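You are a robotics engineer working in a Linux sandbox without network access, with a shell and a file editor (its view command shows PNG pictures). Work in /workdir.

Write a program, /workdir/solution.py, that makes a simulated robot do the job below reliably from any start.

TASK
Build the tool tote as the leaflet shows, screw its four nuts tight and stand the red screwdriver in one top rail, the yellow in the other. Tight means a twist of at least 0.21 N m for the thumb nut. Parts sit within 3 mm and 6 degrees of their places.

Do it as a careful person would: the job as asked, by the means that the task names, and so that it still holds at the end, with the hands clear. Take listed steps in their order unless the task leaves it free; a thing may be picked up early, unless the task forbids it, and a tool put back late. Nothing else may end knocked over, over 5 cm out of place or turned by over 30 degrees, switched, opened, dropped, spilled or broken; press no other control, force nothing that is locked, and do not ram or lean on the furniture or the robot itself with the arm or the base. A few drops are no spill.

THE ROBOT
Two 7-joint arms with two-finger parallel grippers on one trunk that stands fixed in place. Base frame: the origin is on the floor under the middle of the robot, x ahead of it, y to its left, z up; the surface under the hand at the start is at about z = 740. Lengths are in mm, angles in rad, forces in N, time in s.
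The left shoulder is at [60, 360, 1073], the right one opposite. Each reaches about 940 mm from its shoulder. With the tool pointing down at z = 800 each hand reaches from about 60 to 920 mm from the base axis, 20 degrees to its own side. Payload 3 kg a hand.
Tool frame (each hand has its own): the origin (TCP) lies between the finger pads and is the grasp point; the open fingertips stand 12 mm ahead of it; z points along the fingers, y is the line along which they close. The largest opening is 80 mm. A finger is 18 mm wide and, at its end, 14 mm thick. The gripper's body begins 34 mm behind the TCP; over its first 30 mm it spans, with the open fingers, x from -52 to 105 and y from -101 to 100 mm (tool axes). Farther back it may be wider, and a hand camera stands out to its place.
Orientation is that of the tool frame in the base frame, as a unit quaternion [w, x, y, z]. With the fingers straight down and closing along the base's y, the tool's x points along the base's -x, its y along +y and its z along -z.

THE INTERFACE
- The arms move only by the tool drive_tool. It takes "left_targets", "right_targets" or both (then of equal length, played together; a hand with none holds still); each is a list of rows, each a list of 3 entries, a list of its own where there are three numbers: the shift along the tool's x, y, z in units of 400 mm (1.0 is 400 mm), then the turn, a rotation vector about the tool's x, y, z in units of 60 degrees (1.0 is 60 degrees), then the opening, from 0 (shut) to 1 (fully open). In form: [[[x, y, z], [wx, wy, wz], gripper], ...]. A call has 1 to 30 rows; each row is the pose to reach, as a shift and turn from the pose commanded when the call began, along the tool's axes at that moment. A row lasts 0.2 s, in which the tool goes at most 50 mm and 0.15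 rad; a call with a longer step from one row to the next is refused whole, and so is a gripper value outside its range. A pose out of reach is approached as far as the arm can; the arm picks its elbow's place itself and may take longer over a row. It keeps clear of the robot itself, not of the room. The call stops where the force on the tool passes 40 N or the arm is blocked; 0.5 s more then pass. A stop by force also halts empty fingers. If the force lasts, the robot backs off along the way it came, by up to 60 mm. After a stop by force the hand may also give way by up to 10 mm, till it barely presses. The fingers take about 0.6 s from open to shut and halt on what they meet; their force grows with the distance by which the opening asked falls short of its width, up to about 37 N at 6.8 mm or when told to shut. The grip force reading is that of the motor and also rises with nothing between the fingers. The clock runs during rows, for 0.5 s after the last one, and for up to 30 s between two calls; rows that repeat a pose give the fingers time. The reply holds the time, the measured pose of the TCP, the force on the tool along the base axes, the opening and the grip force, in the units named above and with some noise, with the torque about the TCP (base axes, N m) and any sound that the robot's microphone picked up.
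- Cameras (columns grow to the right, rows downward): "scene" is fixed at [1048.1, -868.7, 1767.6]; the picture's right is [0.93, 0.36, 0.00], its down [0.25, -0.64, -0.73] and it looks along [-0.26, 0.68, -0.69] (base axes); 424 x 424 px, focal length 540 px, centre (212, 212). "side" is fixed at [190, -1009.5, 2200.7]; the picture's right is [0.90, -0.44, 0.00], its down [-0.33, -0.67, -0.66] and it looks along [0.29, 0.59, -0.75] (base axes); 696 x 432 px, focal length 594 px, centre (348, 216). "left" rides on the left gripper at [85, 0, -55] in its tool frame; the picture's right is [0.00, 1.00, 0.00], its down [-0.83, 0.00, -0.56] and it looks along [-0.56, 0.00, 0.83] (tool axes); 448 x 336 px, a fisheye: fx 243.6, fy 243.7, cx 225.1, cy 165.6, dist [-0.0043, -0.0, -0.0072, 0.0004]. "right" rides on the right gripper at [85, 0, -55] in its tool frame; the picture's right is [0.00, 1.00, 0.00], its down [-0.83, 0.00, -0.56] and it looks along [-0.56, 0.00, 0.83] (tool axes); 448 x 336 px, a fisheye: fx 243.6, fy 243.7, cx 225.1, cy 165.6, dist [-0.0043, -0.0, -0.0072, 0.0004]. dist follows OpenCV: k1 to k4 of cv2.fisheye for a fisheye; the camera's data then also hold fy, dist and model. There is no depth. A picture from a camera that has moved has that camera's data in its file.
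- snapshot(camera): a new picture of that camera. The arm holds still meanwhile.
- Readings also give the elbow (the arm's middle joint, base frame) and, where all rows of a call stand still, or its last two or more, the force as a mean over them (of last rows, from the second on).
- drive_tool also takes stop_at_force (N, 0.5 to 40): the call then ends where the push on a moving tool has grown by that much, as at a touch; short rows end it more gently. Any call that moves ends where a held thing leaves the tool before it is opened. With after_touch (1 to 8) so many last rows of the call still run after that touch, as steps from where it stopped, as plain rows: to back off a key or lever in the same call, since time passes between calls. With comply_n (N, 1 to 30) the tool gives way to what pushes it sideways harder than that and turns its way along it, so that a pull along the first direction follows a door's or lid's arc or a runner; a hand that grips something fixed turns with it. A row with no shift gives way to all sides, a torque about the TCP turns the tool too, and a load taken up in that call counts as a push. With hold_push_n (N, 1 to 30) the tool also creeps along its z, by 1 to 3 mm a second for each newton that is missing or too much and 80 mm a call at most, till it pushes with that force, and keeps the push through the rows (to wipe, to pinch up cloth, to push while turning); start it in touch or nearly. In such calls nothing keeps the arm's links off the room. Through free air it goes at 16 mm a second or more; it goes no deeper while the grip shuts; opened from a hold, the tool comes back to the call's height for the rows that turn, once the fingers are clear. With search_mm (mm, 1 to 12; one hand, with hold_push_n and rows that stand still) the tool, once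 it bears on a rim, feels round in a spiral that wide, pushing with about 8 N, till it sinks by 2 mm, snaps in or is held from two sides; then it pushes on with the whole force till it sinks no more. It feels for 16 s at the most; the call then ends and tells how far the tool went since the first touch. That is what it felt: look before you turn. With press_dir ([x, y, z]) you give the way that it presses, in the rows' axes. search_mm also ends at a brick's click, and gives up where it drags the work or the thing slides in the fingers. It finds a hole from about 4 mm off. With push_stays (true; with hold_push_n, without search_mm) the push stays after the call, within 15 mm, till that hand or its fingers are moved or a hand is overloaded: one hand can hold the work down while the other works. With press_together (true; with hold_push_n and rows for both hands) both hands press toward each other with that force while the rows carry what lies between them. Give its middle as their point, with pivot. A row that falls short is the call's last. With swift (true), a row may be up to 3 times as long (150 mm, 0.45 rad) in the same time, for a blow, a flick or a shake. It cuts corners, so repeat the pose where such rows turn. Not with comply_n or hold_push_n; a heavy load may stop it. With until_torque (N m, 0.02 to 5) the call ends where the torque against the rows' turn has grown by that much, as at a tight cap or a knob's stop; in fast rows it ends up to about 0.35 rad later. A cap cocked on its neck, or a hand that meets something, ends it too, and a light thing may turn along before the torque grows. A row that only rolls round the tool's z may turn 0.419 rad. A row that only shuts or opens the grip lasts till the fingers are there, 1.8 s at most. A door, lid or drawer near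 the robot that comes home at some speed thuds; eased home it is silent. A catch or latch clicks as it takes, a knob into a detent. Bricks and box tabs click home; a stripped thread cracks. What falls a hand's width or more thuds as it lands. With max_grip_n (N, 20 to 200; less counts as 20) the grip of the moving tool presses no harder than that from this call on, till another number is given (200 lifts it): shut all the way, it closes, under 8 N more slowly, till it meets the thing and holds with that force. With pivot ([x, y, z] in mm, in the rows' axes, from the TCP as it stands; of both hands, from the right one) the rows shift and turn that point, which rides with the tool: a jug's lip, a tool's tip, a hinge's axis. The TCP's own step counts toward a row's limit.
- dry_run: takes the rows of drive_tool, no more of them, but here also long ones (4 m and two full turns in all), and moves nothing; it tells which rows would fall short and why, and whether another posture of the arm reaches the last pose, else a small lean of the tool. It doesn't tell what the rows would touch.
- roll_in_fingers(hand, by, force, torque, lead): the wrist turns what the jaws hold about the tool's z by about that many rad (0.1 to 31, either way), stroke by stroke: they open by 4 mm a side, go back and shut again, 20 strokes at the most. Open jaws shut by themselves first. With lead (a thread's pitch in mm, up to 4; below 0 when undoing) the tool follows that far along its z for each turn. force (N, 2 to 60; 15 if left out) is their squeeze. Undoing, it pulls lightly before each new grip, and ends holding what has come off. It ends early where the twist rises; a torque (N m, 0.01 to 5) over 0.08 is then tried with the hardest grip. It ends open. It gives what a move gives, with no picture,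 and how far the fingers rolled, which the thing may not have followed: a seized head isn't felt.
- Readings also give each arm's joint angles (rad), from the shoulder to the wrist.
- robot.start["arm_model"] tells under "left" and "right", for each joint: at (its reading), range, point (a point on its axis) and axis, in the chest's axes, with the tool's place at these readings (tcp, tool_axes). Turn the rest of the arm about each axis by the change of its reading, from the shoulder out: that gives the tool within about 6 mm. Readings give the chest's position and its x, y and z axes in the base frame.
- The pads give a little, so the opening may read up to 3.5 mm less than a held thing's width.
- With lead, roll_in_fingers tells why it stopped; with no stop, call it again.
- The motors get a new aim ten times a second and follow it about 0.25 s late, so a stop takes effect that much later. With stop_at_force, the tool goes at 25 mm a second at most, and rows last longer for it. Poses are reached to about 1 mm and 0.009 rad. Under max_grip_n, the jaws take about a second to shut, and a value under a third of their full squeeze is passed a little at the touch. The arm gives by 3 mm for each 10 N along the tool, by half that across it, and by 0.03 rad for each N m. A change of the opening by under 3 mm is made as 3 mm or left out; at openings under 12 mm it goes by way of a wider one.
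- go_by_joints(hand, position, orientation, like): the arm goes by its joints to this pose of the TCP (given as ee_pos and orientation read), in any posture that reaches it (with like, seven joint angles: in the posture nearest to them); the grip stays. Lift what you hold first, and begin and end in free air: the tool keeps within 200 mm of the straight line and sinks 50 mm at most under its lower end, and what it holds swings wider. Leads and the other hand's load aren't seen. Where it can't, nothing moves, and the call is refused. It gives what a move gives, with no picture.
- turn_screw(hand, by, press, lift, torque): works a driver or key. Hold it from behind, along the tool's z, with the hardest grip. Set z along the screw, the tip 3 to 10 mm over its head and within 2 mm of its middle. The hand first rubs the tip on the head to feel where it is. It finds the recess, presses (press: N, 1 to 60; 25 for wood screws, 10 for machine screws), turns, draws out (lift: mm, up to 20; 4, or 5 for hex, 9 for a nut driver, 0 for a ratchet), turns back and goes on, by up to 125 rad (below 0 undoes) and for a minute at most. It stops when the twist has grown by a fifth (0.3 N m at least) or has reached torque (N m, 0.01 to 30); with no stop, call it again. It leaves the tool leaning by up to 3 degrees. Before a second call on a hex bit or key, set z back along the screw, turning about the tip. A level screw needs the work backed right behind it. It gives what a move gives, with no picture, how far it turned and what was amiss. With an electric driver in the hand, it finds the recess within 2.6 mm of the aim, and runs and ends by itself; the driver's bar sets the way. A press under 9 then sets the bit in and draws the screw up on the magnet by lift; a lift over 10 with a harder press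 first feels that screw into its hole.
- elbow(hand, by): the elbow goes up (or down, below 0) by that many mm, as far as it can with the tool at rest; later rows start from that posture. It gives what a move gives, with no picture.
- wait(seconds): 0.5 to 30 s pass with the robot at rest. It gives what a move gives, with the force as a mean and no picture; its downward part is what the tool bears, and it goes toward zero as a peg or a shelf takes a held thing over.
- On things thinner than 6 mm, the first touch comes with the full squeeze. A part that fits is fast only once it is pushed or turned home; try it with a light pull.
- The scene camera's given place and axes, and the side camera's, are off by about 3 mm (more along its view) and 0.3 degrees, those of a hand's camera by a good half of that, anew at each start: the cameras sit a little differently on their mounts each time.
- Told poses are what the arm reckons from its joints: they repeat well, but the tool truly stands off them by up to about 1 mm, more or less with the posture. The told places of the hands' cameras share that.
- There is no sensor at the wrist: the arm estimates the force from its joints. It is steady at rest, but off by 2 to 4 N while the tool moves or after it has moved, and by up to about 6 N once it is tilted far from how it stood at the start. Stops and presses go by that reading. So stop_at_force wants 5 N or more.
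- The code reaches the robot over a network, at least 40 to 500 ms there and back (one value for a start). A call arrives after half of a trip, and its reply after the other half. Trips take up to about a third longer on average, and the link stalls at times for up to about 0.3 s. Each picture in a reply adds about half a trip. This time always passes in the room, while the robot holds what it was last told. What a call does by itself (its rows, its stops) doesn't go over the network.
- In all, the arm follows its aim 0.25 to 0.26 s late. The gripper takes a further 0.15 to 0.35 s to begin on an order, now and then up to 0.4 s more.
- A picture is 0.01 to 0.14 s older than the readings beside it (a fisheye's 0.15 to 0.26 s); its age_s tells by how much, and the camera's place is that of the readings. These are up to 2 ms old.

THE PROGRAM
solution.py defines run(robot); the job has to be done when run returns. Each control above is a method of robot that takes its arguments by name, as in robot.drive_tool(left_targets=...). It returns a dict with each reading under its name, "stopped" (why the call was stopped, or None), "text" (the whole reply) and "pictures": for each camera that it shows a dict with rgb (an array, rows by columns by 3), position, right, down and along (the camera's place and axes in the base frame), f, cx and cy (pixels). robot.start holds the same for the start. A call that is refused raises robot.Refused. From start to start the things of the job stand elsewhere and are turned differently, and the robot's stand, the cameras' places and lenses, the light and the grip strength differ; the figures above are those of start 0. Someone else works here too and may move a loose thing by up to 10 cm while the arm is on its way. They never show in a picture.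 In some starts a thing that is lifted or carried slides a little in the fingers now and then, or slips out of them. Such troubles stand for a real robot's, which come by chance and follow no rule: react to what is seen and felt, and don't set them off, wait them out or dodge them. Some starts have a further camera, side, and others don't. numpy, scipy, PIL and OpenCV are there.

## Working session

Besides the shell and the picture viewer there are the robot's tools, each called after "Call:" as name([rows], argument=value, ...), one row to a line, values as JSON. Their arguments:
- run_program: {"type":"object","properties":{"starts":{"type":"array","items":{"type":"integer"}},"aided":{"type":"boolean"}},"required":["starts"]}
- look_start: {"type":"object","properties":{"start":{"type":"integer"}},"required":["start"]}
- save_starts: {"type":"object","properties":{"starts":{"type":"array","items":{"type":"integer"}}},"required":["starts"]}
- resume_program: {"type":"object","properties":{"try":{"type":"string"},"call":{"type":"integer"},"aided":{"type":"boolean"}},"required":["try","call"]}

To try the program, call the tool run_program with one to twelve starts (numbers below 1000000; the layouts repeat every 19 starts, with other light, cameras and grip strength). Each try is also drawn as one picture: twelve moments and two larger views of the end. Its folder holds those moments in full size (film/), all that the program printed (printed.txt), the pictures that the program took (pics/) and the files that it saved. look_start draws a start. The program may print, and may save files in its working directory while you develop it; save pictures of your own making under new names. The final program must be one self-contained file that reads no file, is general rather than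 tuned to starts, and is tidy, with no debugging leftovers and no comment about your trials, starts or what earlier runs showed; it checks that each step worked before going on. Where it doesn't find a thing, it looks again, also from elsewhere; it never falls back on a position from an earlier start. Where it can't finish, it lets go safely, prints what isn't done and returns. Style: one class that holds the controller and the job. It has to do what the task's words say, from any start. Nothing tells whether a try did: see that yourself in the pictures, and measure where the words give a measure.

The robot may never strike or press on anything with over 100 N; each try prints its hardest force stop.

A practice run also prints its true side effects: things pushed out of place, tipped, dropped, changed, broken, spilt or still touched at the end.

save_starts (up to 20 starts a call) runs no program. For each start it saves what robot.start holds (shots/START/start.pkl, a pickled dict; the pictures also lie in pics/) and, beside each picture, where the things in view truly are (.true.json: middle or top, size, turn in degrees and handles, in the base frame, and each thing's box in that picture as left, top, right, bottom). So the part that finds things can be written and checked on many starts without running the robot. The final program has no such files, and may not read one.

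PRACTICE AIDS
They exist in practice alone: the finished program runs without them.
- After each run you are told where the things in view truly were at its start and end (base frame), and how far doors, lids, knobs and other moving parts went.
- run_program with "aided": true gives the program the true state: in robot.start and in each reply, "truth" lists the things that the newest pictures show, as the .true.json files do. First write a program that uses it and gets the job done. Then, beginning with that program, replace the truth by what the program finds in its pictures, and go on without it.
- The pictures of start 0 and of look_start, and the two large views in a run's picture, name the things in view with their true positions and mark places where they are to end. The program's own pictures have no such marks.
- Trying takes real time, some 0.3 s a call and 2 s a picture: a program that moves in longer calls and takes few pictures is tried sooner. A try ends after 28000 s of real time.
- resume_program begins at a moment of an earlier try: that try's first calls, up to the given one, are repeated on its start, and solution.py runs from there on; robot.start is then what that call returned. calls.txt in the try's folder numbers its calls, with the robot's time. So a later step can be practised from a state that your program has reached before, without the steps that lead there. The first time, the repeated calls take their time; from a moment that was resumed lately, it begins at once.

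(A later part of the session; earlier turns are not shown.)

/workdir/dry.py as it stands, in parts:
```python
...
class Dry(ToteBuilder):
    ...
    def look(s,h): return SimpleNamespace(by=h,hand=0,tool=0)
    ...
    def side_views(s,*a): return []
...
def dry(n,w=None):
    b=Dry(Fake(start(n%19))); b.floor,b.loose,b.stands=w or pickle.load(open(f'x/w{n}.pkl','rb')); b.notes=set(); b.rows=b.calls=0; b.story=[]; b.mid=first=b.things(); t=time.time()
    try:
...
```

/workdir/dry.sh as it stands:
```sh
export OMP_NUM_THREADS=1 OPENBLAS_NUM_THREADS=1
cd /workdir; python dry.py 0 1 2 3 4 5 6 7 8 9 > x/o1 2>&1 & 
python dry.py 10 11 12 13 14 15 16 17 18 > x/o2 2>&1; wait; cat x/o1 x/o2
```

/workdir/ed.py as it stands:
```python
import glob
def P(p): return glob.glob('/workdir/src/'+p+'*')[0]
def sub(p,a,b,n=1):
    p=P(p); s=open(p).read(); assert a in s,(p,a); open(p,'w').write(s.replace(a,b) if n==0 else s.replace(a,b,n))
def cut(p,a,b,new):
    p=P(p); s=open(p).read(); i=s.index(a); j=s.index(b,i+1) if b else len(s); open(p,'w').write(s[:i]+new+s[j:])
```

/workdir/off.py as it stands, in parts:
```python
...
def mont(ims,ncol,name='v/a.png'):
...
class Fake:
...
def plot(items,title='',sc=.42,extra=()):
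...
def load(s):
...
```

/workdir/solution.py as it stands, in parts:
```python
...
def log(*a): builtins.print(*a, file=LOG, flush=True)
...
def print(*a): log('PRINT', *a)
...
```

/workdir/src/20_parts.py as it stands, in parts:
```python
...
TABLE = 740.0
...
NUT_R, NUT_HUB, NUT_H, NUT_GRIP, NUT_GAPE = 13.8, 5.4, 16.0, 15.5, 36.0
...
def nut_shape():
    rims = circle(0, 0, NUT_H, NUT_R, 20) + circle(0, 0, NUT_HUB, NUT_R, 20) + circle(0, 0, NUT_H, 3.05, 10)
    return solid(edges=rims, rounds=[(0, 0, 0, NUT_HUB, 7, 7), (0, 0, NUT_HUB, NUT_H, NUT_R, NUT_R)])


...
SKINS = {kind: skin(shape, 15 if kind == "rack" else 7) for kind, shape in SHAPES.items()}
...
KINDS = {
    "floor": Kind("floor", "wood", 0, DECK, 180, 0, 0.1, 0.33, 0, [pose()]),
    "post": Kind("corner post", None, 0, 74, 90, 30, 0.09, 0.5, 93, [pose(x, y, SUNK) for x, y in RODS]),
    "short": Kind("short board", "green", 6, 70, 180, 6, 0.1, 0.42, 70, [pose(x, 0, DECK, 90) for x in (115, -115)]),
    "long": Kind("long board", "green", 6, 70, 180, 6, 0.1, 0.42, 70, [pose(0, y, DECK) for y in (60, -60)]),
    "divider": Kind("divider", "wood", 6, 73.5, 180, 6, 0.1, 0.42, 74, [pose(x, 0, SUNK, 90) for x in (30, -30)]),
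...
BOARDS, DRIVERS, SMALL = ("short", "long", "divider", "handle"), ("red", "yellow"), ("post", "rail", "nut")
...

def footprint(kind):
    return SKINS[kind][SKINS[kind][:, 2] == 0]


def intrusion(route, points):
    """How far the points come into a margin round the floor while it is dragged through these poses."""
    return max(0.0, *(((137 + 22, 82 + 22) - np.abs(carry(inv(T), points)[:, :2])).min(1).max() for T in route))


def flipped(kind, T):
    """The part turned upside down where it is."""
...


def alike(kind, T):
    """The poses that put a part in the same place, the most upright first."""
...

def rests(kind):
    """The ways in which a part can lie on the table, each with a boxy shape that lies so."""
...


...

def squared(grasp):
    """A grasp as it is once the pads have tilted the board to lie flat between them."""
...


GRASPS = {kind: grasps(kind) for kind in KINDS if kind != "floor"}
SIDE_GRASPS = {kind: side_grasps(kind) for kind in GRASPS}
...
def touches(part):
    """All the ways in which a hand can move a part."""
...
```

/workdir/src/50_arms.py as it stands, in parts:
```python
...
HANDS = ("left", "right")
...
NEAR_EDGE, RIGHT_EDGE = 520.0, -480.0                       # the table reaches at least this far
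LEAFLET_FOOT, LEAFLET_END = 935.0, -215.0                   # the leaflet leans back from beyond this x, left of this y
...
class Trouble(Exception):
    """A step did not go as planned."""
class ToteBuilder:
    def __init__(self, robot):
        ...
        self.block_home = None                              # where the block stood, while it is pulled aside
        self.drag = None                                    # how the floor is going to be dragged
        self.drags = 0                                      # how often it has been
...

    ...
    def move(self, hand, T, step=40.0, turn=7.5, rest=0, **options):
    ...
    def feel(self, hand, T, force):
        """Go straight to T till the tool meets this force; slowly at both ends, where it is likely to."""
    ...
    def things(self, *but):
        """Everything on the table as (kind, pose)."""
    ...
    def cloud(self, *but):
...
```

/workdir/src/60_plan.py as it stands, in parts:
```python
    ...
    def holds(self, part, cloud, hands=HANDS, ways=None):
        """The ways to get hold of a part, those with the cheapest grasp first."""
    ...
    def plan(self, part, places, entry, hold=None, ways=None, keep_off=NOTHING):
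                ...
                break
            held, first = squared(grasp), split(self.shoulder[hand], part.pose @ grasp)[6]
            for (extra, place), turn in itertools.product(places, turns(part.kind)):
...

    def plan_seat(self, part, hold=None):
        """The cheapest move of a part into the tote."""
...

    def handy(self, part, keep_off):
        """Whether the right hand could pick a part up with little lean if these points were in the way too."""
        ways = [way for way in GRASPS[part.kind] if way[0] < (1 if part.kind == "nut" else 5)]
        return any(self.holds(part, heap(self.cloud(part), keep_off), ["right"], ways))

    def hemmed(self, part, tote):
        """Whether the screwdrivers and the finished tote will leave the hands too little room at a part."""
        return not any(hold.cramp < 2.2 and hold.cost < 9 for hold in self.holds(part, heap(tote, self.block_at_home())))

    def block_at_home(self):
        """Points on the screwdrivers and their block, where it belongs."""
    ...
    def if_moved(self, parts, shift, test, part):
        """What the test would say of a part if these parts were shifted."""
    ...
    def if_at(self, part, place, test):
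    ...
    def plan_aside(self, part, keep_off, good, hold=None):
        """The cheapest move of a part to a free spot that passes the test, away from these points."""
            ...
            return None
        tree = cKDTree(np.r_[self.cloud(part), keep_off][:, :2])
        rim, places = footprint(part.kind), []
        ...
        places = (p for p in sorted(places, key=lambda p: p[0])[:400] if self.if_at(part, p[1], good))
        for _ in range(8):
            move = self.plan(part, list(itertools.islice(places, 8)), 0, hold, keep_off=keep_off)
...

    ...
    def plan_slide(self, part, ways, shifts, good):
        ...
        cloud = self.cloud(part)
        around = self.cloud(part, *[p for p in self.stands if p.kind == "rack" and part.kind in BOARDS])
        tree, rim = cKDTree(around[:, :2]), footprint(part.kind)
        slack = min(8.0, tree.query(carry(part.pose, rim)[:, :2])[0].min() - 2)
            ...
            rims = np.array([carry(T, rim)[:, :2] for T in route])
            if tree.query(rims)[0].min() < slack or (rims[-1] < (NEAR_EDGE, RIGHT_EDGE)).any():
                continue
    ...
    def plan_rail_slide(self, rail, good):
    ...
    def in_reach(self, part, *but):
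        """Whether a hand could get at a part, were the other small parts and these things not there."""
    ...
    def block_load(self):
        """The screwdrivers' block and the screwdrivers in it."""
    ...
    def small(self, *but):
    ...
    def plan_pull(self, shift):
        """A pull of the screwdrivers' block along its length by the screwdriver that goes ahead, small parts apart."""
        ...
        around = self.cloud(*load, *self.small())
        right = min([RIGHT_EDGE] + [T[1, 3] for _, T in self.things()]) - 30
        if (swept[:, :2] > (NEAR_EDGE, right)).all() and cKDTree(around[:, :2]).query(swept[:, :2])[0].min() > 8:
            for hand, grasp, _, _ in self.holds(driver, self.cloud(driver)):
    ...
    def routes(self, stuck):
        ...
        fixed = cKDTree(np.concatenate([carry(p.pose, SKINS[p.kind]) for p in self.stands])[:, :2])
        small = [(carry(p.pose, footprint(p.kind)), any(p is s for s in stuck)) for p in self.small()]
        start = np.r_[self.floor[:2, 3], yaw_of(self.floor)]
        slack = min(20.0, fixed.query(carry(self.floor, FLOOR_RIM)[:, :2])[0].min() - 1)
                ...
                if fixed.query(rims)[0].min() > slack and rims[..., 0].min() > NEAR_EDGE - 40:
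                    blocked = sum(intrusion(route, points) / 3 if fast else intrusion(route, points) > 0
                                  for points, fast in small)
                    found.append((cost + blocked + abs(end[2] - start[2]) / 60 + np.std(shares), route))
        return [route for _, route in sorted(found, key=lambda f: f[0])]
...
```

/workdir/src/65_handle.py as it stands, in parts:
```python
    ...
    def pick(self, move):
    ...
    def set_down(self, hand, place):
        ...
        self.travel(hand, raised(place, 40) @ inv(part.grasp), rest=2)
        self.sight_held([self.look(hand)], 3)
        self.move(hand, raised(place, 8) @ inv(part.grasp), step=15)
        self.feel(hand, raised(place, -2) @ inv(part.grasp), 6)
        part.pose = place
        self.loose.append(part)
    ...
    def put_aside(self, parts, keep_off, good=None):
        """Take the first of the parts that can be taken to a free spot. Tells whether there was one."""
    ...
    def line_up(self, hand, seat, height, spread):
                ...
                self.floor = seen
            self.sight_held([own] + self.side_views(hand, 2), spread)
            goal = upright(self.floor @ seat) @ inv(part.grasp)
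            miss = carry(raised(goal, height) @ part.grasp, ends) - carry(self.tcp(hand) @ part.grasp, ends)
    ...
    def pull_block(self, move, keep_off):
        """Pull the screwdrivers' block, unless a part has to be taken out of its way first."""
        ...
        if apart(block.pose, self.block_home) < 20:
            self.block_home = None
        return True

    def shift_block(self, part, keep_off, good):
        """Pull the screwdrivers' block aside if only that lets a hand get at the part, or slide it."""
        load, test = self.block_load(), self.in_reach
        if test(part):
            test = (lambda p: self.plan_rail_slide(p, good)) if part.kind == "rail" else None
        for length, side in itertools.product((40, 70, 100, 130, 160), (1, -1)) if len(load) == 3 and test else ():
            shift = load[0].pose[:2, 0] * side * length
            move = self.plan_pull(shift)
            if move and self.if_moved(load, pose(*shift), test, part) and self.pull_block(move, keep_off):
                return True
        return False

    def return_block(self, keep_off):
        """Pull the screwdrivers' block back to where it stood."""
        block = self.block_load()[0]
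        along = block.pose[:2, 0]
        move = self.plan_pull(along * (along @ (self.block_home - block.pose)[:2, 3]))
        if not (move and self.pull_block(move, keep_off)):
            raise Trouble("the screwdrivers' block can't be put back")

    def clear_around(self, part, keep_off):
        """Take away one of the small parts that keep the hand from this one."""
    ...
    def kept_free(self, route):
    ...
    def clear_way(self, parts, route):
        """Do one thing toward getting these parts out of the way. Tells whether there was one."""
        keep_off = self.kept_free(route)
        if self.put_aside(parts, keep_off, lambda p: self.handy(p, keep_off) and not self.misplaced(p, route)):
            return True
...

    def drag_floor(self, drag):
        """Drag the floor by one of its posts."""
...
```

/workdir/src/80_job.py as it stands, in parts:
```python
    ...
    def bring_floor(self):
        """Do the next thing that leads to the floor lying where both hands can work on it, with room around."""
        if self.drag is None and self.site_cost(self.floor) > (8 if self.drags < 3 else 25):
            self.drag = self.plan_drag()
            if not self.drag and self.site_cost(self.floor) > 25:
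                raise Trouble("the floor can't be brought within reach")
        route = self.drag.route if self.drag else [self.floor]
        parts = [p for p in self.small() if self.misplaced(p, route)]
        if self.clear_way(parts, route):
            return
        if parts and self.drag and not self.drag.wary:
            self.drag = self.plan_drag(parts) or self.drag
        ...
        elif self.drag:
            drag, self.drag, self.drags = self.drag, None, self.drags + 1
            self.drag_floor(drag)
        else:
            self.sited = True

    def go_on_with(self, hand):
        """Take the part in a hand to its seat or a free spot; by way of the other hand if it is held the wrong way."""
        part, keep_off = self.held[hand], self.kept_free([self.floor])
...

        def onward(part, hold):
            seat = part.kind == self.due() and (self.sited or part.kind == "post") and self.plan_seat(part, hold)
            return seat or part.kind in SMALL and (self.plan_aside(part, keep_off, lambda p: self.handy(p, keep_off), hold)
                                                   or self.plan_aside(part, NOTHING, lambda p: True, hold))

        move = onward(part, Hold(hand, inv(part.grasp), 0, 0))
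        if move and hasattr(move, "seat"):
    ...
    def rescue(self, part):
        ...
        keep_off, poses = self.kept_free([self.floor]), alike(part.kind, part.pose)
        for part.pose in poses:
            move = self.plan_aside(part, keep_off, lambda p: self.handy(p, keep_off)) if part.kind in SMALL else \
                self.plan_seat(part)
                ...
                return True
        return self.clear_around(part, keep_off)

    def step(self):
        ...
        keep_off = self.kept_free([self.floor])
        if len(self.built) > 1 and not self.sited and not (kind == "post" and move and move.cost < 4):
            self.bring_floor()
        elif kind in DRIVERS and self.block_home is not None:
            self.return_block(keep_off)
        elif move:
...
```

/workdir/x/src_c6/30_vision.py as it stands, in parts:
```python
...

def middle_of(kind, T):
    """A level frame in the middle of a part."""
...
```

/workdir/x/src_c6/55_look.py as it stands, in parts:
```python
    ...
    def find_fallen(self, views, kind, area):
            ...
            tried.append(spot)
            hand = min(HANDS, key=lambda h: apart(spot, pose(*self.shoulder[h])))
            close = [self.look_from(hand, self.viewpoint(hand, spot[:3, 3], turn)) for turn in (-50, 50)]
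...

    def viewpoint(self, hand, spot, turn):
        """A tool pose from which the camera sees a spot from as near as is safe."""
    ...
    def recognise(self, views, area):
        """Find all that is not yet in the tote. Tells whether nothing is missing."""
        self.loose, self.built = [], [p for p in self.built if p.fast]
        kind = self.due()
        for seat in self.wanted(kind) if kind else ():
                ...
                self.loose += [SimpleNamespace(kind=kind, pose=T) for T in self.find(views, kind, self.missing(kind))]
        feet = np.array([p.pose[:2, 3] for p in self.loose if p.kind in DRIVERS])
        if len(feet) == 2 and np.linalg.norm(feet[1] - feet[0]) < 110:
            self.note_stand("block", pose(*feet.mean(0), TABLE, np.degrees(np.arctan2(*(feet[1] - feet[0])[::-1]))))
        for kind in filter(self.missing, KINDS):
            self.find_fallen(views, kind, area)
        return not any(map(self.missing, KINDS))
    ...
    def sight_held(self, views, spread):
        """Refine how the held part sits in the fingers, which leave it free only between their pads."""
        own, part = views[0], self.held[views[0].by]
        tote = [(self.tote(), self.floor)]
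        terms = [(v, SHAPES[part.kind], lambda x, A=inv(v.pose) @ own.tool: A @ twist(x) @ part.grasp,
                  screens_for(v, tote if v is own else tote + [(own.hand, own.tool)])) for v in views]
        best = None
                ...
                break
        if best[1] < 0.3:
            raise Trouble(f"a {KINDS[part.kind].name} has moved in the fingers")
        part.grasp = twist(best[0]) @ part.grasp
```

```bash
cd /workdir && cat > t.py <<'E'
from ed import *
cut('60','    def handy(','    def hemmed(','''    def handy(self, part, keep_off):
        """Whether a part could be picked up with little lean if these points were in the way too."""
        limit, hands = (1, ["right"]) if part.kind == "nut" else (5, HANDS)
        ways = [way for way in GRASPS[part.kind] if way[0] < limit]
        return any(self.holds(part, heap(self.cloud(part), keep_off), hands, ways))

''')
cut('60','        tree = cKDTree(np.r_[self.cloud(part), keep_off]','        for _ in range(8):','''        tree = cKDTree(np.unique(np.r_[self.cloud(part), keep_off][:, :2].round(), axis=0))
        spots = np.stack(np.meshgrid(np.arange(540, 880, 12), np.arange(self.right_edge, 460, 12), [0]), -1).reshape(-1, 3)
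        spots = spots[tree.query(spots[:, :2], distance_upper_bound=30)[0] > 26]
        places = []
        for yaw in range(0, min(KINDS[part.kind].turn, 180) or 1, 30):
            rims = spots[:, None] + carry(pose(yaw=yaw), footprint(part.kind))
            gaps = tree.query(rims[..., :2], distance_upper_bound=80)[0].min(1).clip(0, 80)
            inside = ((rims[..., :2] > (NEAR_EDGE + 10, self.right_edge + 10)) & (rims[..., :1] < LEAFLET_FOOT - 20)).all((1, 2))
            for (x, y, _), gap in zip(spots[inside & (gaps > 14)], gaps[inside & (gaps > 14)]):
                T = pose(x, y, TABLE, yaw)
                cost = max((38 - gap) / 10, (gap - 38) / 60) + apart(T, part.pose) / 600 + max(0, y + 150) / 200
                places += [(cost, T @ pose(yaw=half)) for half in range(0, KINDS[part.kind].turn or 1, 180)]
        places = (p for p in sorted(places, key=lambda p: p[0])[:900] if self.if_at(part, p[1], good))
''')
cut('20','def footprint(','def intrusion(','''def footprint(kind):
    """Points along the outline of a part, as seen from above."""
    corners = cv2.convexHull(SKINS[kind][:, :2].astype(np.float32))[:, 0].tolist()
    return np.array(outline(corners, 0, 12))[:, 0]


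''')
sub('60','''        around = self.cloud(part, *[p for p in self.stands if p.kind == "rack" and part.kind in BOARDS])
''','''        racks = [p for p in self.stands if p.kind == "rack" and part.kind in BOARDS]
        around = heap(self.cloud(part, *racks), self.block_at_home())
''')
sub('60','(rims[-1] < (NEAR_EDGE, RIGHT_EDGE)).any()','(rims[-1] < (NEAR_EDGE, self.right_edge)).any()')
sub('60','''        right = min([RIGHT_EDGE] + [T[1, 3] for _, T in self.things()]) - 30
        if (swept[:, :2] > (NEAR_EDGE, right)).all() and cKDTree(around[:, :2]).query(swept[:, :2])[0].min() > 8:''','''        on_table = (swept[:, :2] > (NEAR_EDGE, self.right_edge - 20)).all()
        if on_table and cKDTree(around[:, :2]).query(swept[:, :2])[0].min() > 8:''')
sub('50','''        self.block_home = None ''','''        self.right_edge = RIGHT_EDGE                        # how far the table is known to reach
        self.block_home = None ''')
sub('55','''        for kind in filter(self.missing, KINDS):
            self.find_fallen''','''        if self.block_home is None:
            self.right_edge = min(self.right_edge, self.cloud()[:, 1].min())
        for kind in filter(self.missing, KINDS):
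            self.find_fallen''')
cut('65','        keep_off = self.kept_free(route)\n        if self.put_aside(parts, keep_off, lambda p: self.handy(p, keep_off) and','    def drag_floor(','''        keep_off, parts = self.kept_free(route), sorted(parts, key=lambda p: p.kind != "rail")
        return self.put_aside(parts, keep_off, lambda p: self.handy(p, keep_off) and not self.misplaced(p, route)) or \\
            self.make_room([p for p in parts if not self.handy(p, NOTHING)], keep_off,
                           lambda p: self.handy(p, NOTHING) or not self.misplaced(p, route))

''')
sub('60','''        small = [(carry(p.pose, footprint(p.kind)), any(p is s for s in stuck)) for p in self.small()]
''','''        small = [(carry(p.pose, footprint(p.kind)), any(p is s for s in stuck),
                  (1 + (p.kind == "rail")) * (1 if self.handy(p, NOTHING) else 2)) for p in self.small()]
''')
sub('60','''                    blocked = sum(intrusion(route, points) / 3 if fast else intrusion(route, points) > 0
                                  for points, fast in small)
''','''                    blocked = sum(intrusion(route, points) / 2 if fast else effort * (intrusion(route, points) > 0)
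                                  for points, fast, effort in small)
''')
E
python t.py; sed -i "s/b.notes=set(); b.rows=b.calls=0; b.story=\[\]; b.mid/b.right_edge=min(b.right_edge,b.cloud()[:,1].min()); b.notes=set(); b.rows=b.calls=0; b.story=[]; b.mid/" dry.py
cat > fuzz.py <<'E'
from dry import *
def world(seed):
    n=seed%19; rng=np.random.default_rng(seed); b=load(n); right=min(-500,b.cloud()[:,1].min()-10)
    sm=b.small(); k=len(sm) if seed>=1000 else 2
    for i in rng.permutation(len(sm))[:k]:
        p=sm[i]; tree=cKDTree(b.cloud(p)[:,:2])
        for _ in range(500):
            if seed>=1000: T=pose(rng.uniform(545,930),rng.uniform(right,200),TABLE,rng.uniform(0,360))
            else: a=rng.uniform(0,6.3); r=rng.uniform(50,100); T=pose(r*np.cos(a),r*np.sin(a))@p.pose@pose(yaw=rng.uniform(-15,15))
            q=carry(T,footprint(p.kind))[:,:2]
            if tree.query(q)[0].min()>15 and (q>(530,right)).all() and (q[:,0]<940).all() and min(np.hypot(*(T[:2,3]-(60,s*360))) for s in (1,-1))<865: p.pose=T; break
    return b.floor,b.loose,b.stands
if __name__=='__main__':
    for s in map(int,sys.argv[1:]): cv2.imwrite(f'v/f{s}.png',dry(s,world(s)))
E
time ./dry.sh | cut -c1-250
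```

```text
0 poR poL poR/5 poL/10 slide-raR25 raR> slide-ra00 PULL-40 slide-raR75 raR> PULL-40 nuR>/30$11 PULL80 DRAG(650,10,110|4) .. raR raR/5$5 nuR [123] nuR [123] nuR [102] nuR>/10$5 nuR [54] reR <10> yeR <35> [932s cpu 22]
1 poR poR poL raR>/15$7 nuR> DRAG(612,-30,90|0) poL/35$9 .. raR raR nuR [123] nuR [123] nuR>/5$4 nuR [84] TROUBLE a thumb nut can't be brought to its place [676s cpu 20]
2 poR poL raR>$4 poR> DRAG(630,-30,90|0) poR poR .. raR raR/10$8 nuR [120] nuR [120] nuR>/25$8 nuR [69] nuR>/15$4 nuR [84] reR/5 <15> yeR/10 <15> [816s cpu 18]
3 poR poR slide-raR25 raR> DRAG(630,-30,-90|0) poR poR/25$7 .. raR raR nuR [120] nuR [120] nuR [84] nuR [69] reR/10 <15> yeR/10 <0> [739s cpu 12]
4 poR poR raR> raR>$5 PULL-40 nuR>/35$12 PULL40 DRAG(650,-50,-100|0) poR poR .. raR raR$6 nuR [120] nuR [123] nuR [78] nuR [78] reR <5> yeR/10 <25> [817s cpu 24]
5 poR poL nuR> nuR> slide-ra00 slide-raR25 raR>/20$9 raR>$4 DRAG(630,10,100|0) poR poR .. raR raR nuR [63] nuR [123] nuR>/10$5 nuR [90] nuR>/10$4 nuR [123] reR/10 <5> yeR/20$5 <25> [893s cpu 35]
6 poL poR poR raR> raR> nuR> nuR> DRAG(612,-10,90|0) poR .. raR raR nuR [81] nuR [123] nuR [123] nuR [72] reR/5 <15> yeR/30$7 <30> [838s cpu 24]
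7 poR poR raR> DRAG(612,-90,-90|0) poR poR/15$5 .. raR raR nuR [123] nuR [120] nuR>/10 nuR [87] nuR>/10 nuR [66] reR <15> yeR <15> [769s cpu 13]
8 poR poR poR/5 poR>/30$10 nuR> nuR> DRAG(630,10,100|0) poR/15$7 shL <5> shL <5> loL <5> loL <5> diL <5> diL <5> haL/5 <20> raR raR/5 nuR [123] nuR [90] nuR [123] nuR [63] reR/35$9 <5> yeR/40$9 <40> [784s cpu 14]
9 poL poR raR> nuR> PULL-100 nuR>/35$13 PULL100 DRAG(612,10,90|1) poR poR .. raR raR$6 nuR [123] nuR [81] nuR [123] nuL>/20$7 nuR [72] reR <15> yeR <15> [891s cpu 22]
10 poR poR/10 raR> raR> nuR> DRAG(612,-10,90|0) poR poR shL <0> shL <0> loL <15> loL <15> diL <0> diL <0> haL/6$7 <30> raR raR nuR [123] nuR [81] nuR [123] nuL>/20$7 nuR [72] reR <15> yeR/10 <15> [839s cpu 24]
11 poR poR raR>/5$7 nuR>/20$8 DRAG(630,-30,90|0) poR poR .. raR raR nuR [120] nuR [120] nuR [84] nuR [69] reR <15> yeR/15 <15> [749s cpu 12]
12 poR poR/5 raR> DRAG(650,10,110|0) poR poR/15$5 .. raR raR nuR [123] nuR [123] nuR [102] nuR>/15$6 nuR [54] reR/20$5 <5> yeR/20$5 <35> [775s cpu 16]
13 poR poR DRAG(612,10,90|0) poR poR/20$6 .. raR raR nuR [123] nuR [123] nuR [81] nuR [72] reR/25$7 <0> yeR/20$5 <15> [705s cpu 13]
14 poL poR poR raR> DRAG(630,-30,90|0) poR PULL-70 nuR>/35$12 PULL70 .. raR raR nuR [84] nuR [120] nuR [120] nuR>/10$5 nuR [69] reR <15> yeR <15> [865s cpu 14]
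15 poR poR poR DRAG(612,10,-90|0) poR/15$6 shL <0> shL <0> loL <15> loL <15> diL <0> diL <0> haL/5 <30> raR raR nuR [123] nuR [123] nuR [81] nuR [72] reR/25$6 <30> yeR/30$8 <0> [688s cpu 10]
16 poR poR raR> nuR>/40$14 DRAG(630,-10,90|0) poR poR .. raR raR$4 nuR [84] nuR [123] nuR [123] nuR [72] reR/25$7 <0> yeR/30$7 <30> [788s cpu 15]
17 poR poR raR> nuR> DRAG(650,-50,-100|0) poR poR/10$4 .. raR raR nuR [120] nuR [123] nuR [78] nuR [78] reR/10 <5> yeR/10 <25> [750s cpu 16]
18 poR poR raR> poR> nuR> nuR> poR> DRAG(612,10,90|0) poR poR shL <0> shL <0> loL <15> loL <15> diL <0> diL <0> haL/2 <30> raR raR nuR [123] nuR [123] nuR [81] nuR>/20$7 nuR [72] reR <15> yeR <15> [856s cpu 15]
real	3m23.149s
user	5m38.032s
sys	0m0.830s
```

```bash
cd /workdir && python steps.py 1 30 && python - <<'E'
import cv2
im=cv2.imread('/workdir/v/a.png'); h=201; import numpy as np
cv2.imwrite('/workdir/v/a.png',np.vstack([im[h:3*h],im[-2*h:]]))
E
```

```text
poR poR poL raR>/15$7 nuR> DRAG(612,-30,90|0) poL/35$9 shL <0> shL <0> loL <15> loL <15> diL <0> diL <0> haL <30> raR raR nuR [123] nuR [123] nuR>/5$4 nuR [84] TROUBLE a thumb nut can't be brought to its place
```

View /workdir/v/a.png

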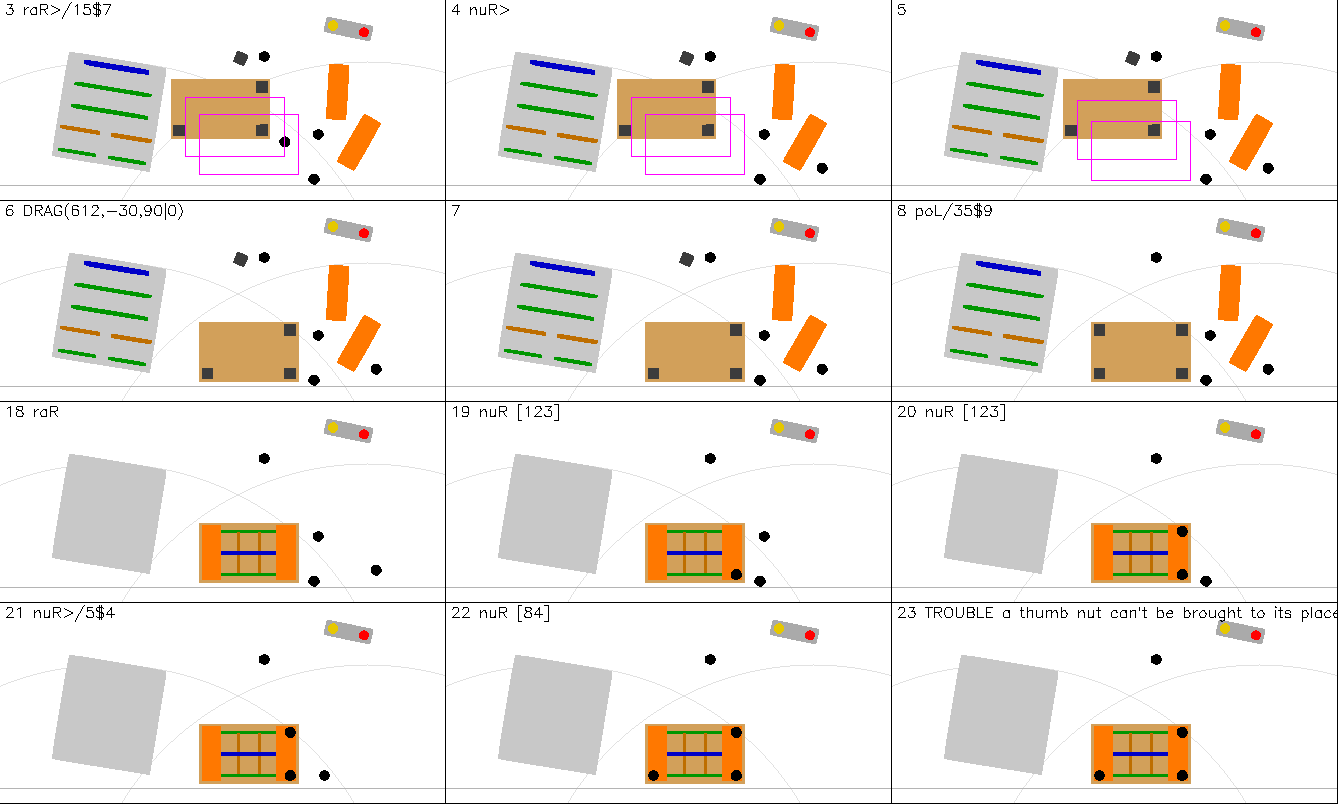

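```bash
cd /workdir && cat > t.py <<'E'
from ed import *
sub('80','''room around."""
        if self.drag is None''','''room around.

        Tells whether there was anything to do.
        """
        if self.drag is None''')
sub('80','''        if self.clear_way(parts, route):
            return
''','''        if self.clear_way(parts, route):
            return True
''')
sub('80','''        else:
            self.sited = True

''','''        else:
            self.sited = not self.wanted("post")
            return False
        return True

''')
cut('80','        if len(self.built) > 1 and not self.sited','            self.return_block(keep_off)','''        easy_post = kind == "post" and move and move.cost < 4
        if len(self.built) > 1 and not self.sited and not easy_post and self.bring_floor():
            return True
        if kind in DRIVERS and self.block_home is not None:
''')
E
python t.py; cat > fz.sh <<'E'
export OMP_NUM_THREADS=1 OPENBLAS_NUM_THREADS=1
cd /workdir; python fuzz.py $(seq $1 2 $2) > x/o1 2>&1 & 
python fuzz.py $(seq $(($1+1)) 2 $2) > x/o2 2>&1; wait; cat x/o1 x/o2 | sort -n | sed -E 's/ <[0-9]+>//g; s/ \[[0-9]+\]//g; s/shL shL loL loL diL diL haL/../; s/\$[0-9]+//g; s/(DRAG)\([0-9,-]*\|/\1(/g' > x/fz.txt; grep -c . x/fz.txt;  grep -E "TROUBLE|Trace|Error|REACH|NOLOOK" x/fz.txt | cut -c1-330; grep -v "TROUBLE" x/fz.txt | grep -vE " (re|ye)[RL].* (re|ye)[RL]" | cut -c1-250
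E
chmod +x fz.sh; time ./fz.sh 19 62
```

```text
44
real	6m44.170s
user	13m0.879s
sys	0m0.937s
```

```bash
cd /workdir && grep -c PULL x/fz.txt; cut -c1-200 x/fz.txt | grep -E "PULL|slide" | head -20; time ./fz.sh 1000 1043
```

```text
10
19 poR poL poR/5 poL/10 slide-raR25 raR> slide-ra00 nuR> slide-ra00 nuR> slide-ra00 PULL-40 slide-raR50 PULL40 DRAG(4) .. raR raL>/25 raR nuR nuR nuR nuR>/10 nuR reR yeR [949s cpu 33]
23 poR poR raR> raR> poR>/25 PULL-40 poR> nuR>/35 PULL40 DRAG(0) poR poR .. raR raR nuR nuR nuR nuR reR yeR/10 [873s cpu 16]
24 poR poL poL/10 nuR> nuR> slide-raR35 slide-raR25 raR> DRAG(0) poR .. raR raR/5 nuR nuR nuR>/10 nuR nuR>/10 nuR reR/10 yeR/20 [877s cpu 22]
28 poL poR nuR> slide-raR25 raR> PULL-40 nuR>/20 PULL40 DRAG(1) poR poR .. raR raR nuR nuR nuR nuL>/20 nuR reR yeR [893s cpu 23]
33 poL poR poR raR> DRAG(0) poR PULL-70 nuR>/35 PULL70 .. raR raR nuR nuR nuR nuR>/10 nuR reR yeR [854s cpu 13]
38 poR poL poL/10 poR/10 slide-raR25 raR> slide-ra00 PULL-70 nuR>/30 slide-raR79 raR> PULL70 DRAG(4) .. raR raR nuR nuR nuR nuR>/10 nuR reR yeR [904s cpu 26]
41 poR poR slide-raR25 raR> DRAG(0) poR poR/25 .. raR raR nuR nuR nuR nuR reR/10 yeR/10 [751s cpu 11]
42 poR poR raR> raR> PULL-40 nuR>/35 PULL40 DRAG(0) poR poR .. raR raR nuR nuR nuR nuR reR yeR/10 [836s cpu 17]
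43 poR poL nuR> nuR> slide-ra00 slide-raR25 raR>/20 raR> DRAG(0) poR poR .. raR raR nuR nuR nuR>/10 nuR nuR>/10 nuR reR/10 yeR/20 [900s cpu 26]
47 poL poR raR> nuL>/5 nuR> PULL-100 nuR>/35 PULL100 DRAG(1) poR poR .. raR raR nuR nuR nuR nuR reR yeR [902s cpu 31]
52 poL poR poR raR>/5 DRAG(0) poR PULL-70 nuR>/5 PULL-70 nuR>/35 PULL70 .. raR raR nuR nuR nuR nuR>/10 nuR reR yeR [884s cpu 16]
57 poR poL poL poR/5 slide-raR25 raR> slide-ra00 PULL-40 slide-raR75 raR> PULL40 DRAG(4) .. raR raR nuR nuR nuR nuR>/10 nuR reR yeR [868s cpu 17]
61 poR poR raR> raR> PULL-40 nuR>/35 PULL40 DRAG(0) poR poR .. raR raR nuR nuR nuR nuR reR yeR/10 [824s cpu 20]
62 poR poL nuR> nuR> nuR> slide-raR25 raR> DRAG(0) poR poR .. raR raR/5 nuR nuR nuR nuR>/10 nuR reR/10 yeR/20 [855s cpu 27]
44
1025 poR poR raR>/10 PULL-70 poR>/5 PULL70 PULL-70 PULL70 PULL-70 PULL70 PULL-70 PULL70 PULL-70 PULL70 PULL-70 PULL70 PULL-70 PULL70 PULL-70 PULL70 PULL-70 PULL70 PULL-70 PULL70 PULL-70 PULL70 PULL-70 PULL70 PULL-70 PULL70 PULL-70 PULL70 PULL-70 PULL
1033 poR poR nuR> nuR> slide-ra00 PULL-40 slide-ra00 slide-ra00 PULL40 slide-ra00 PULL-40 slide-ra00 PULL40 slide-ra00 PULL-40 slide-ra00 PULL40 slide-ra00 PULL-40 slide-ra00 PULL40 slide-ra00 PULL-40 slide-ra00 PULL40 slide-ra00 PULL-40 slide-ra00 P
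1035 poR poL poR>/5 slide-raR56 slide-ra00 PULL-40 raR> slide-ra00 PULL-40 slide-ra00 slide-ra00 PULL40 slide-ra00 PULL-40 slide-ra00 PULL40 slide-ra00 PULL-40 slide-ra00 PULL40 slide-ra00 PULL-40 slide-ra00 PULL40 slide-ra00 PULL-40 slide-ra00 PULL4
real	8m55.896s
user	14m42.278s
sys	0m1.001s
```

```bash
cd /workdir && cat > t.py <<'E'
from ed import *
cut('65','    def shift_block(','    def return_block(','''    def shift_block(self, part, keep_off, good):
        """Pull the screwdrivers' block aside if only that lets a hand move the part."""
        def movable(p):
            loose, self.loose = self.loose, [q for q in self.loose if q is p or q.kind not in SMALL]
            move = self.in_reach(p) and (self.plan_aside(p, keep_off, lambda q: self.handy(q, keep_off))
                                         or p.kind == "rail" and self.plan_rail_slide(p, good))
            self.loose = loose
            return move

        load = self.block_load()
        if len(load) < 3 or sum(p is part for p in self.pulled_for) > 1 or movable(part):
            return False
        for length, side in itertools.product((40, 70, 100, 130, 160), (1, -1)):
            shift = load[0].pose[:2, 0] * side * length
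            move = self.plan_pull(shift)
            if move and self.if_moved(load, pose(*shift), movable, part) and self.pull_block(move, keep_off):
                self.pulled_for += [part] if self.block_home is not None else []
                return True
        return False

''')
sub('50','''        self.drag = None  ''','''        self.pulled_for = []                                # the parts for whose sake it was pulled
        self.drag = None  ''')
sub('80','''            drag, self.drag, self.drags = self.drag, None, self.drags + 1
''','''            drag, self.drag, self.drags, self.pulled_for = self.drag, None, self.drags + 1, []
''')
E
python t.py; export OMP_NUM_THREADS=1; (python fuzz.py 1025 1033 19 > x/o1 2>&1 &  python fuzz.py 1035 52 47 > x/o2 2>&1; wait; cat x/o1 x/o2 | sed -E 's/ <[0-9]+>//g; s/ \[[0-9]+\]//g; s/\$[0-9]+//g' | cut -c1-300)
```

```text
1025 poR poR raR>/10 PULL-70 poR>/5 PULL70 PULL-70 PULL70 DRAG(630,-10,90|2) poR/5 poR PULL-70 nuR>/15 PULL70 shL shL loL loL diL diL haL/2 raR raR nuR nuR nuR nuR>/10 nuR reR yeR [927s cpu 42]
1033 poR poR nuR> nuR> slide-ra00 PULL-70 slide-ra00 slide-ra00 PULL70 slide-ra00 PULL-70 slide-ra00 PULL70 slide-ra00 DRAG(650,-70,-110|0) poR poR/5 slide-ra00 PULL-70 slide-raR150 PULL70 .. raR raR/10 nuR nuR nuR nuR>/5 nuR reR yeR [905s cpu 38]
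19 poR poL poR/5 poL/10 slide-raR25 raR> slide-ra00 nuR> slide-ra00 nuR> slide-ra00 PULL-40 slide-raR50 PULL40 DRAG(612,10,90|4) .. raR raL>/25 raR nuR nuR nuR nuR>/10 nuR reR yeR [949s cpu 34]
1035 poR poL poR>/5 slide-raR56 slide-ra00 slide-ra00 DRAG(612,10,90|1) poR poR slide-raR25 .. raR slide-raL35 raL/35 nuR nuL nuR nuR reR yeR [864s cpu 22]
52 poL poR poR raR>/5 DRAG(630,-30,90|0) poR PULL-70 nuR>/5 PULL-70 nuR>/35 PULL70 .. raR raR nuR nuR nuR nuR>/10 nuR reR yeR [884s cpu 20]
47 poL poR raR> nuL>/5 nuR> PULL-100 nuR>/35 PULL100 DRAG(612,10,90|1) poR poR .. raR raR nuR nuR nuR nuR reR yeR [902s cpu 35]
```

```bash
cd /workdir && cat > resc.py <<'E'
from dry import *
def go(b,title,n=6):
    b.notes=set(); b.rows=b.calls=0; b.story=[]; first=b.things(); t=time.time()
    try:
        for i in range(n):
            if not b.step() or not (any(fallen(p.pose) for p in b.loose) or any(b.held.values())): break
    except Trouble as e: b.story.append('TROUBLE '+str(e))
    except Exception: b.story.append(traceback.format_exc()[-700:])
    print(title,' '.join(b.story),*list(b.notes)[:2],'LEFT' if any(fallen(p.pose) for p in b.loose) else '',f'[cpu {time.time()-t:.0f}]',flush=True)
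    return plot(first,title)
if __name__=='__main__':
    ims=[]
    for s in (39,41,54):
        b=Dry(Fake(start(s%19))); b.floor,b.loose,b.stands,b.built=pickle.load(open(f'x/f{s}.pkl','rb')); b.sited=s==41 and False
        print([(p.kind,untwist(p.pose).round(),round(tilt_of(p.pose))) for p in b.loose if fallen(p.pose)],len(b.built))
        ims.append(go(b,str(s)))
    mont(ims,2)
E
python resc.py
```

```text
[('post', array([617., 224., 761.,  71., -68., 114.]), 79)] 3
39 poL>/75 HANDOVER  [cpu 1]
[('rail', array([ 661., -175.,  745.,  -11.,   -2.,   16.]), 11)] 3
41 slide-ra00 slide-ra00 DRAG(612,30,90|1) poR slide-ra00 poR/25$7 slide-ra00 shL <0> shL <0> LEFT [cpu 4]
[('post', array([ 609., -193.,  756.,    1.,   90.,   -1.]), 90)] 2
54 poL>/40$12  [cpu 1]
```

View /workdir/v/a.png

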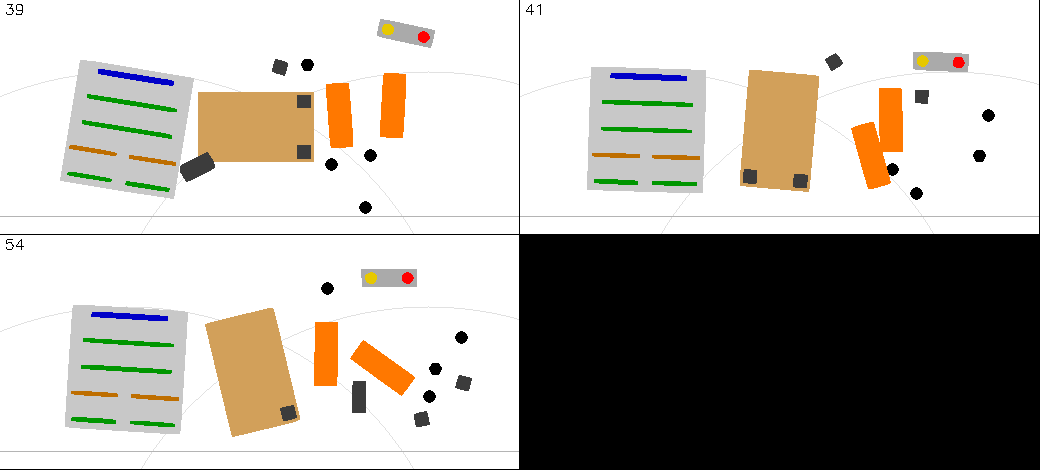

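```bash
cd /workdir && cat > t.py <<'E'
from ed import *
sub('20','''circle(0, 0, NUT_H, 3.05, 10)
''','''circle(0, 0, 0, 7, 12)
    rims += circle(0, 0, NUT_H, 3.05, 10) + circle(0, 0, 0, 3.05, 10)
''')
sub('20','def rests(kind):','''def levelled(kind, T):
    """A part that lies askew, set level about its middle, with its lowest point where it is."""
    axis = max([*T[:3, :3].T, *-T[:3, :3].T], key=lambda a: a[2])
    turn = twist([0, 0, 0, *unit(np.cross(axis, UP)) * np.degrees(np.arccos(min(axis[2], 1)))])
    level = middle_of(kind, T) @ turn @ inv(middle_of(kind, T)) @ T
    return raised(level, carry(T, SKINS[kind])[:, 2].min() - carry(level, SKINS[kind])[:, 2].min())


def rests(kind):''')
s=open(P('30')).read(); i=s.index('def middle_of('); m=s[i:]; open(P('30'),'w').write(s[:i])
sub('20','def flipped(',m+'def flipped(')
cut('20','def squared(','GRASPS = {','''def squared(kind, grasp):
    """A grasp as it is once the pads have tilted the handle board to lie flat between them."""
    slight = kind == "handle" and abs(grasp[2, 1]) < 0.2
    return twist([0, 0, 0, -slight * np.degrees(np.arcsin(grasp[2, 1])) * np.sign(grasp[1, 1]), 0, 0]) @ grasp


''')
sub('20','-slight * np.degrees(np.arcsin(grasp[2, 1]))','-np.degrees(np.arcsin(slight * grasp[2, 1]))')
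sub('60','squared(grasp)','squared(part.kind, grasp)'); sub('65','squared(grasp)','squared(part.kind, grasp)')
cut('55','            hand = min(HANDS, key=lambda h: apart(spot','    def viewpoint(','''            T, quality = self.look_closely(views, kind, T)
            if quality > KINDS[kind].seen:
                self.loose.append(SimpleNamespace(kind=kind, pose=alike(kind, T)[0]))
                return

    def look_closely(self, views, kind, T):
        """Fit a part, either way up, with two more pictures from close by."""
        spot = middle_of(kind, T)
        hand = min(HANDS, key=lambda h: apart(spot, pose(*self.shoulder[h])))
        close = [self.look_from(hand, self.viewpoint(hand, spot[:3, 3], turn)) for turn in (-50, 50)]
        ways = [T] + ([flipped(kind, T)] if len(alike(kind, T)) == 1 else [])
        fits = [self.fit_fallen(close + views, kind, P, spread) for P in ways for spread in (1, 3)]
        log("close", kind, [(untwist(T), round(q, 2)) for T, q in fits])
        return max(fits, key=lambda f: f[1])

''')
sub('55','''        self.loose, self.built = [], [p for p in self.built if p.fast]
''','''        known, self.loose, self.built = self.loose, [], [p for p in self.built if p.fast]
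''')
sub('55','''        feet = np.array(''','''        for nut in [p for p in self.small() if p.kind == "nut" and known and all(apart(p.pose, k.pose) > 6 for k in known)]:
            self.loose = [p for p in self.loose if p is not nut]        # it has moved, and may lie upside down
            T, quality = self.look_closely(views, "nut", nut.pose)
            if quality > KINDS["nut"].seen:
                self.loose.append(SimpleNamespace(kind="nut", pose=T if fallen(T) else nut.pose))
        feet = np.array(''')
sub('55','''        if best[1] < 0.3:
            raise Trouble(f"a {KINDS[part.kind].name} has moved in the fingers")
        part.grasp = twist(best[0]) @ part.grasp''','''        if best[1] > 0.3:
            part.grasp = twist(best[0]) @ part.grasp
        return best[1] > 0.3
''')
sub('55','''between their pads."""
        own, part''','''between their pads.

        Tells whether it was seen there.
        """
        own, part''')
sub('65','''            self.sight_held([own] + self.side_views(hand, 2), spread)
''','''            if not self.sight_held([own] + self.side_views(hand, 2), spread):
                raise Trouble(f"a {KINDS[part.kind].name} has moved in the fingers")
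''')
sub('65','''        self.sight_held([self.look(hand)], 3)
        self.move(hand, raised(place, 8) @ inv(part.grasp), step=15)
        self.feel(hand, raised(place, -2) @ inv(part.grasp), 6)
''','''        if self.sight_held([self.look(hand)], 3):
            self.move(hand, raised(place, 10) @ inv(part.grasp), step=15)
        self.feel(hand, raised(place, -4) @ inv(part.grasp), 6)
''')
cut('80','        def onward(part, hold):','        move = onward(','''        def onward(part, hold):
            aside = part.kind in SMALL and (self.plan_aside(part, keep_off, lambda p: self.handy(p, keep_off), hold)
                                            or self.plan_aside(part, NOTHING, lambda p: True, hold))
            return aside or part.kind == self.due() and self.plan_seat(part, hold)

''')
sub('80','to its seat or a free spot;','to a free spot, or else to its seat;')
cut('80','        for part.pose in poses:\n            holds = self.holds(','        return self.clear_around(part, keep_off)','''        for level, part.pose in itertools.product((False, True), poses):
            turn = inv(part.pose) @ levelled(part.kind, part.pose) if level else pose()
            holds = self.holds(part, self.cloud(part), ways=[(cost, turn @ grasp) for cost, grasp in touches(part)])
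            hold = min(itertools.islice(holds, 12), default=None, key=lambda h: h.cost + h.cramp - (h.hand == "left"))
            if hold:
                self.pick(SimpleNamespace(part=part, hand=hold.hand, grasp=hold.grasp))
                part.grasp = part.grasp @ turn
                return True
''')
E
python t.py; python resc.py
```

```text
[('post', array([617., 224., 761.,  71., -68., 114.]), 79)] 3
39 poL>/75 HANDOVER  [cpu 1]
[('rail', array([ 661., -175.,  745.,  -11.,   -2.,   16.]), 11)] 3
41 slide-ra00 slide-ra00 DRAG(612,30,90|1) poR TROUBLE a corner post has moved in the fingers LEFT [cpu 4]
[('post', array([ 609., -193.,  756.,    1.,   90.,   -1.]), 90)] 2
54 poL>/40$12  [cpu 1]
```

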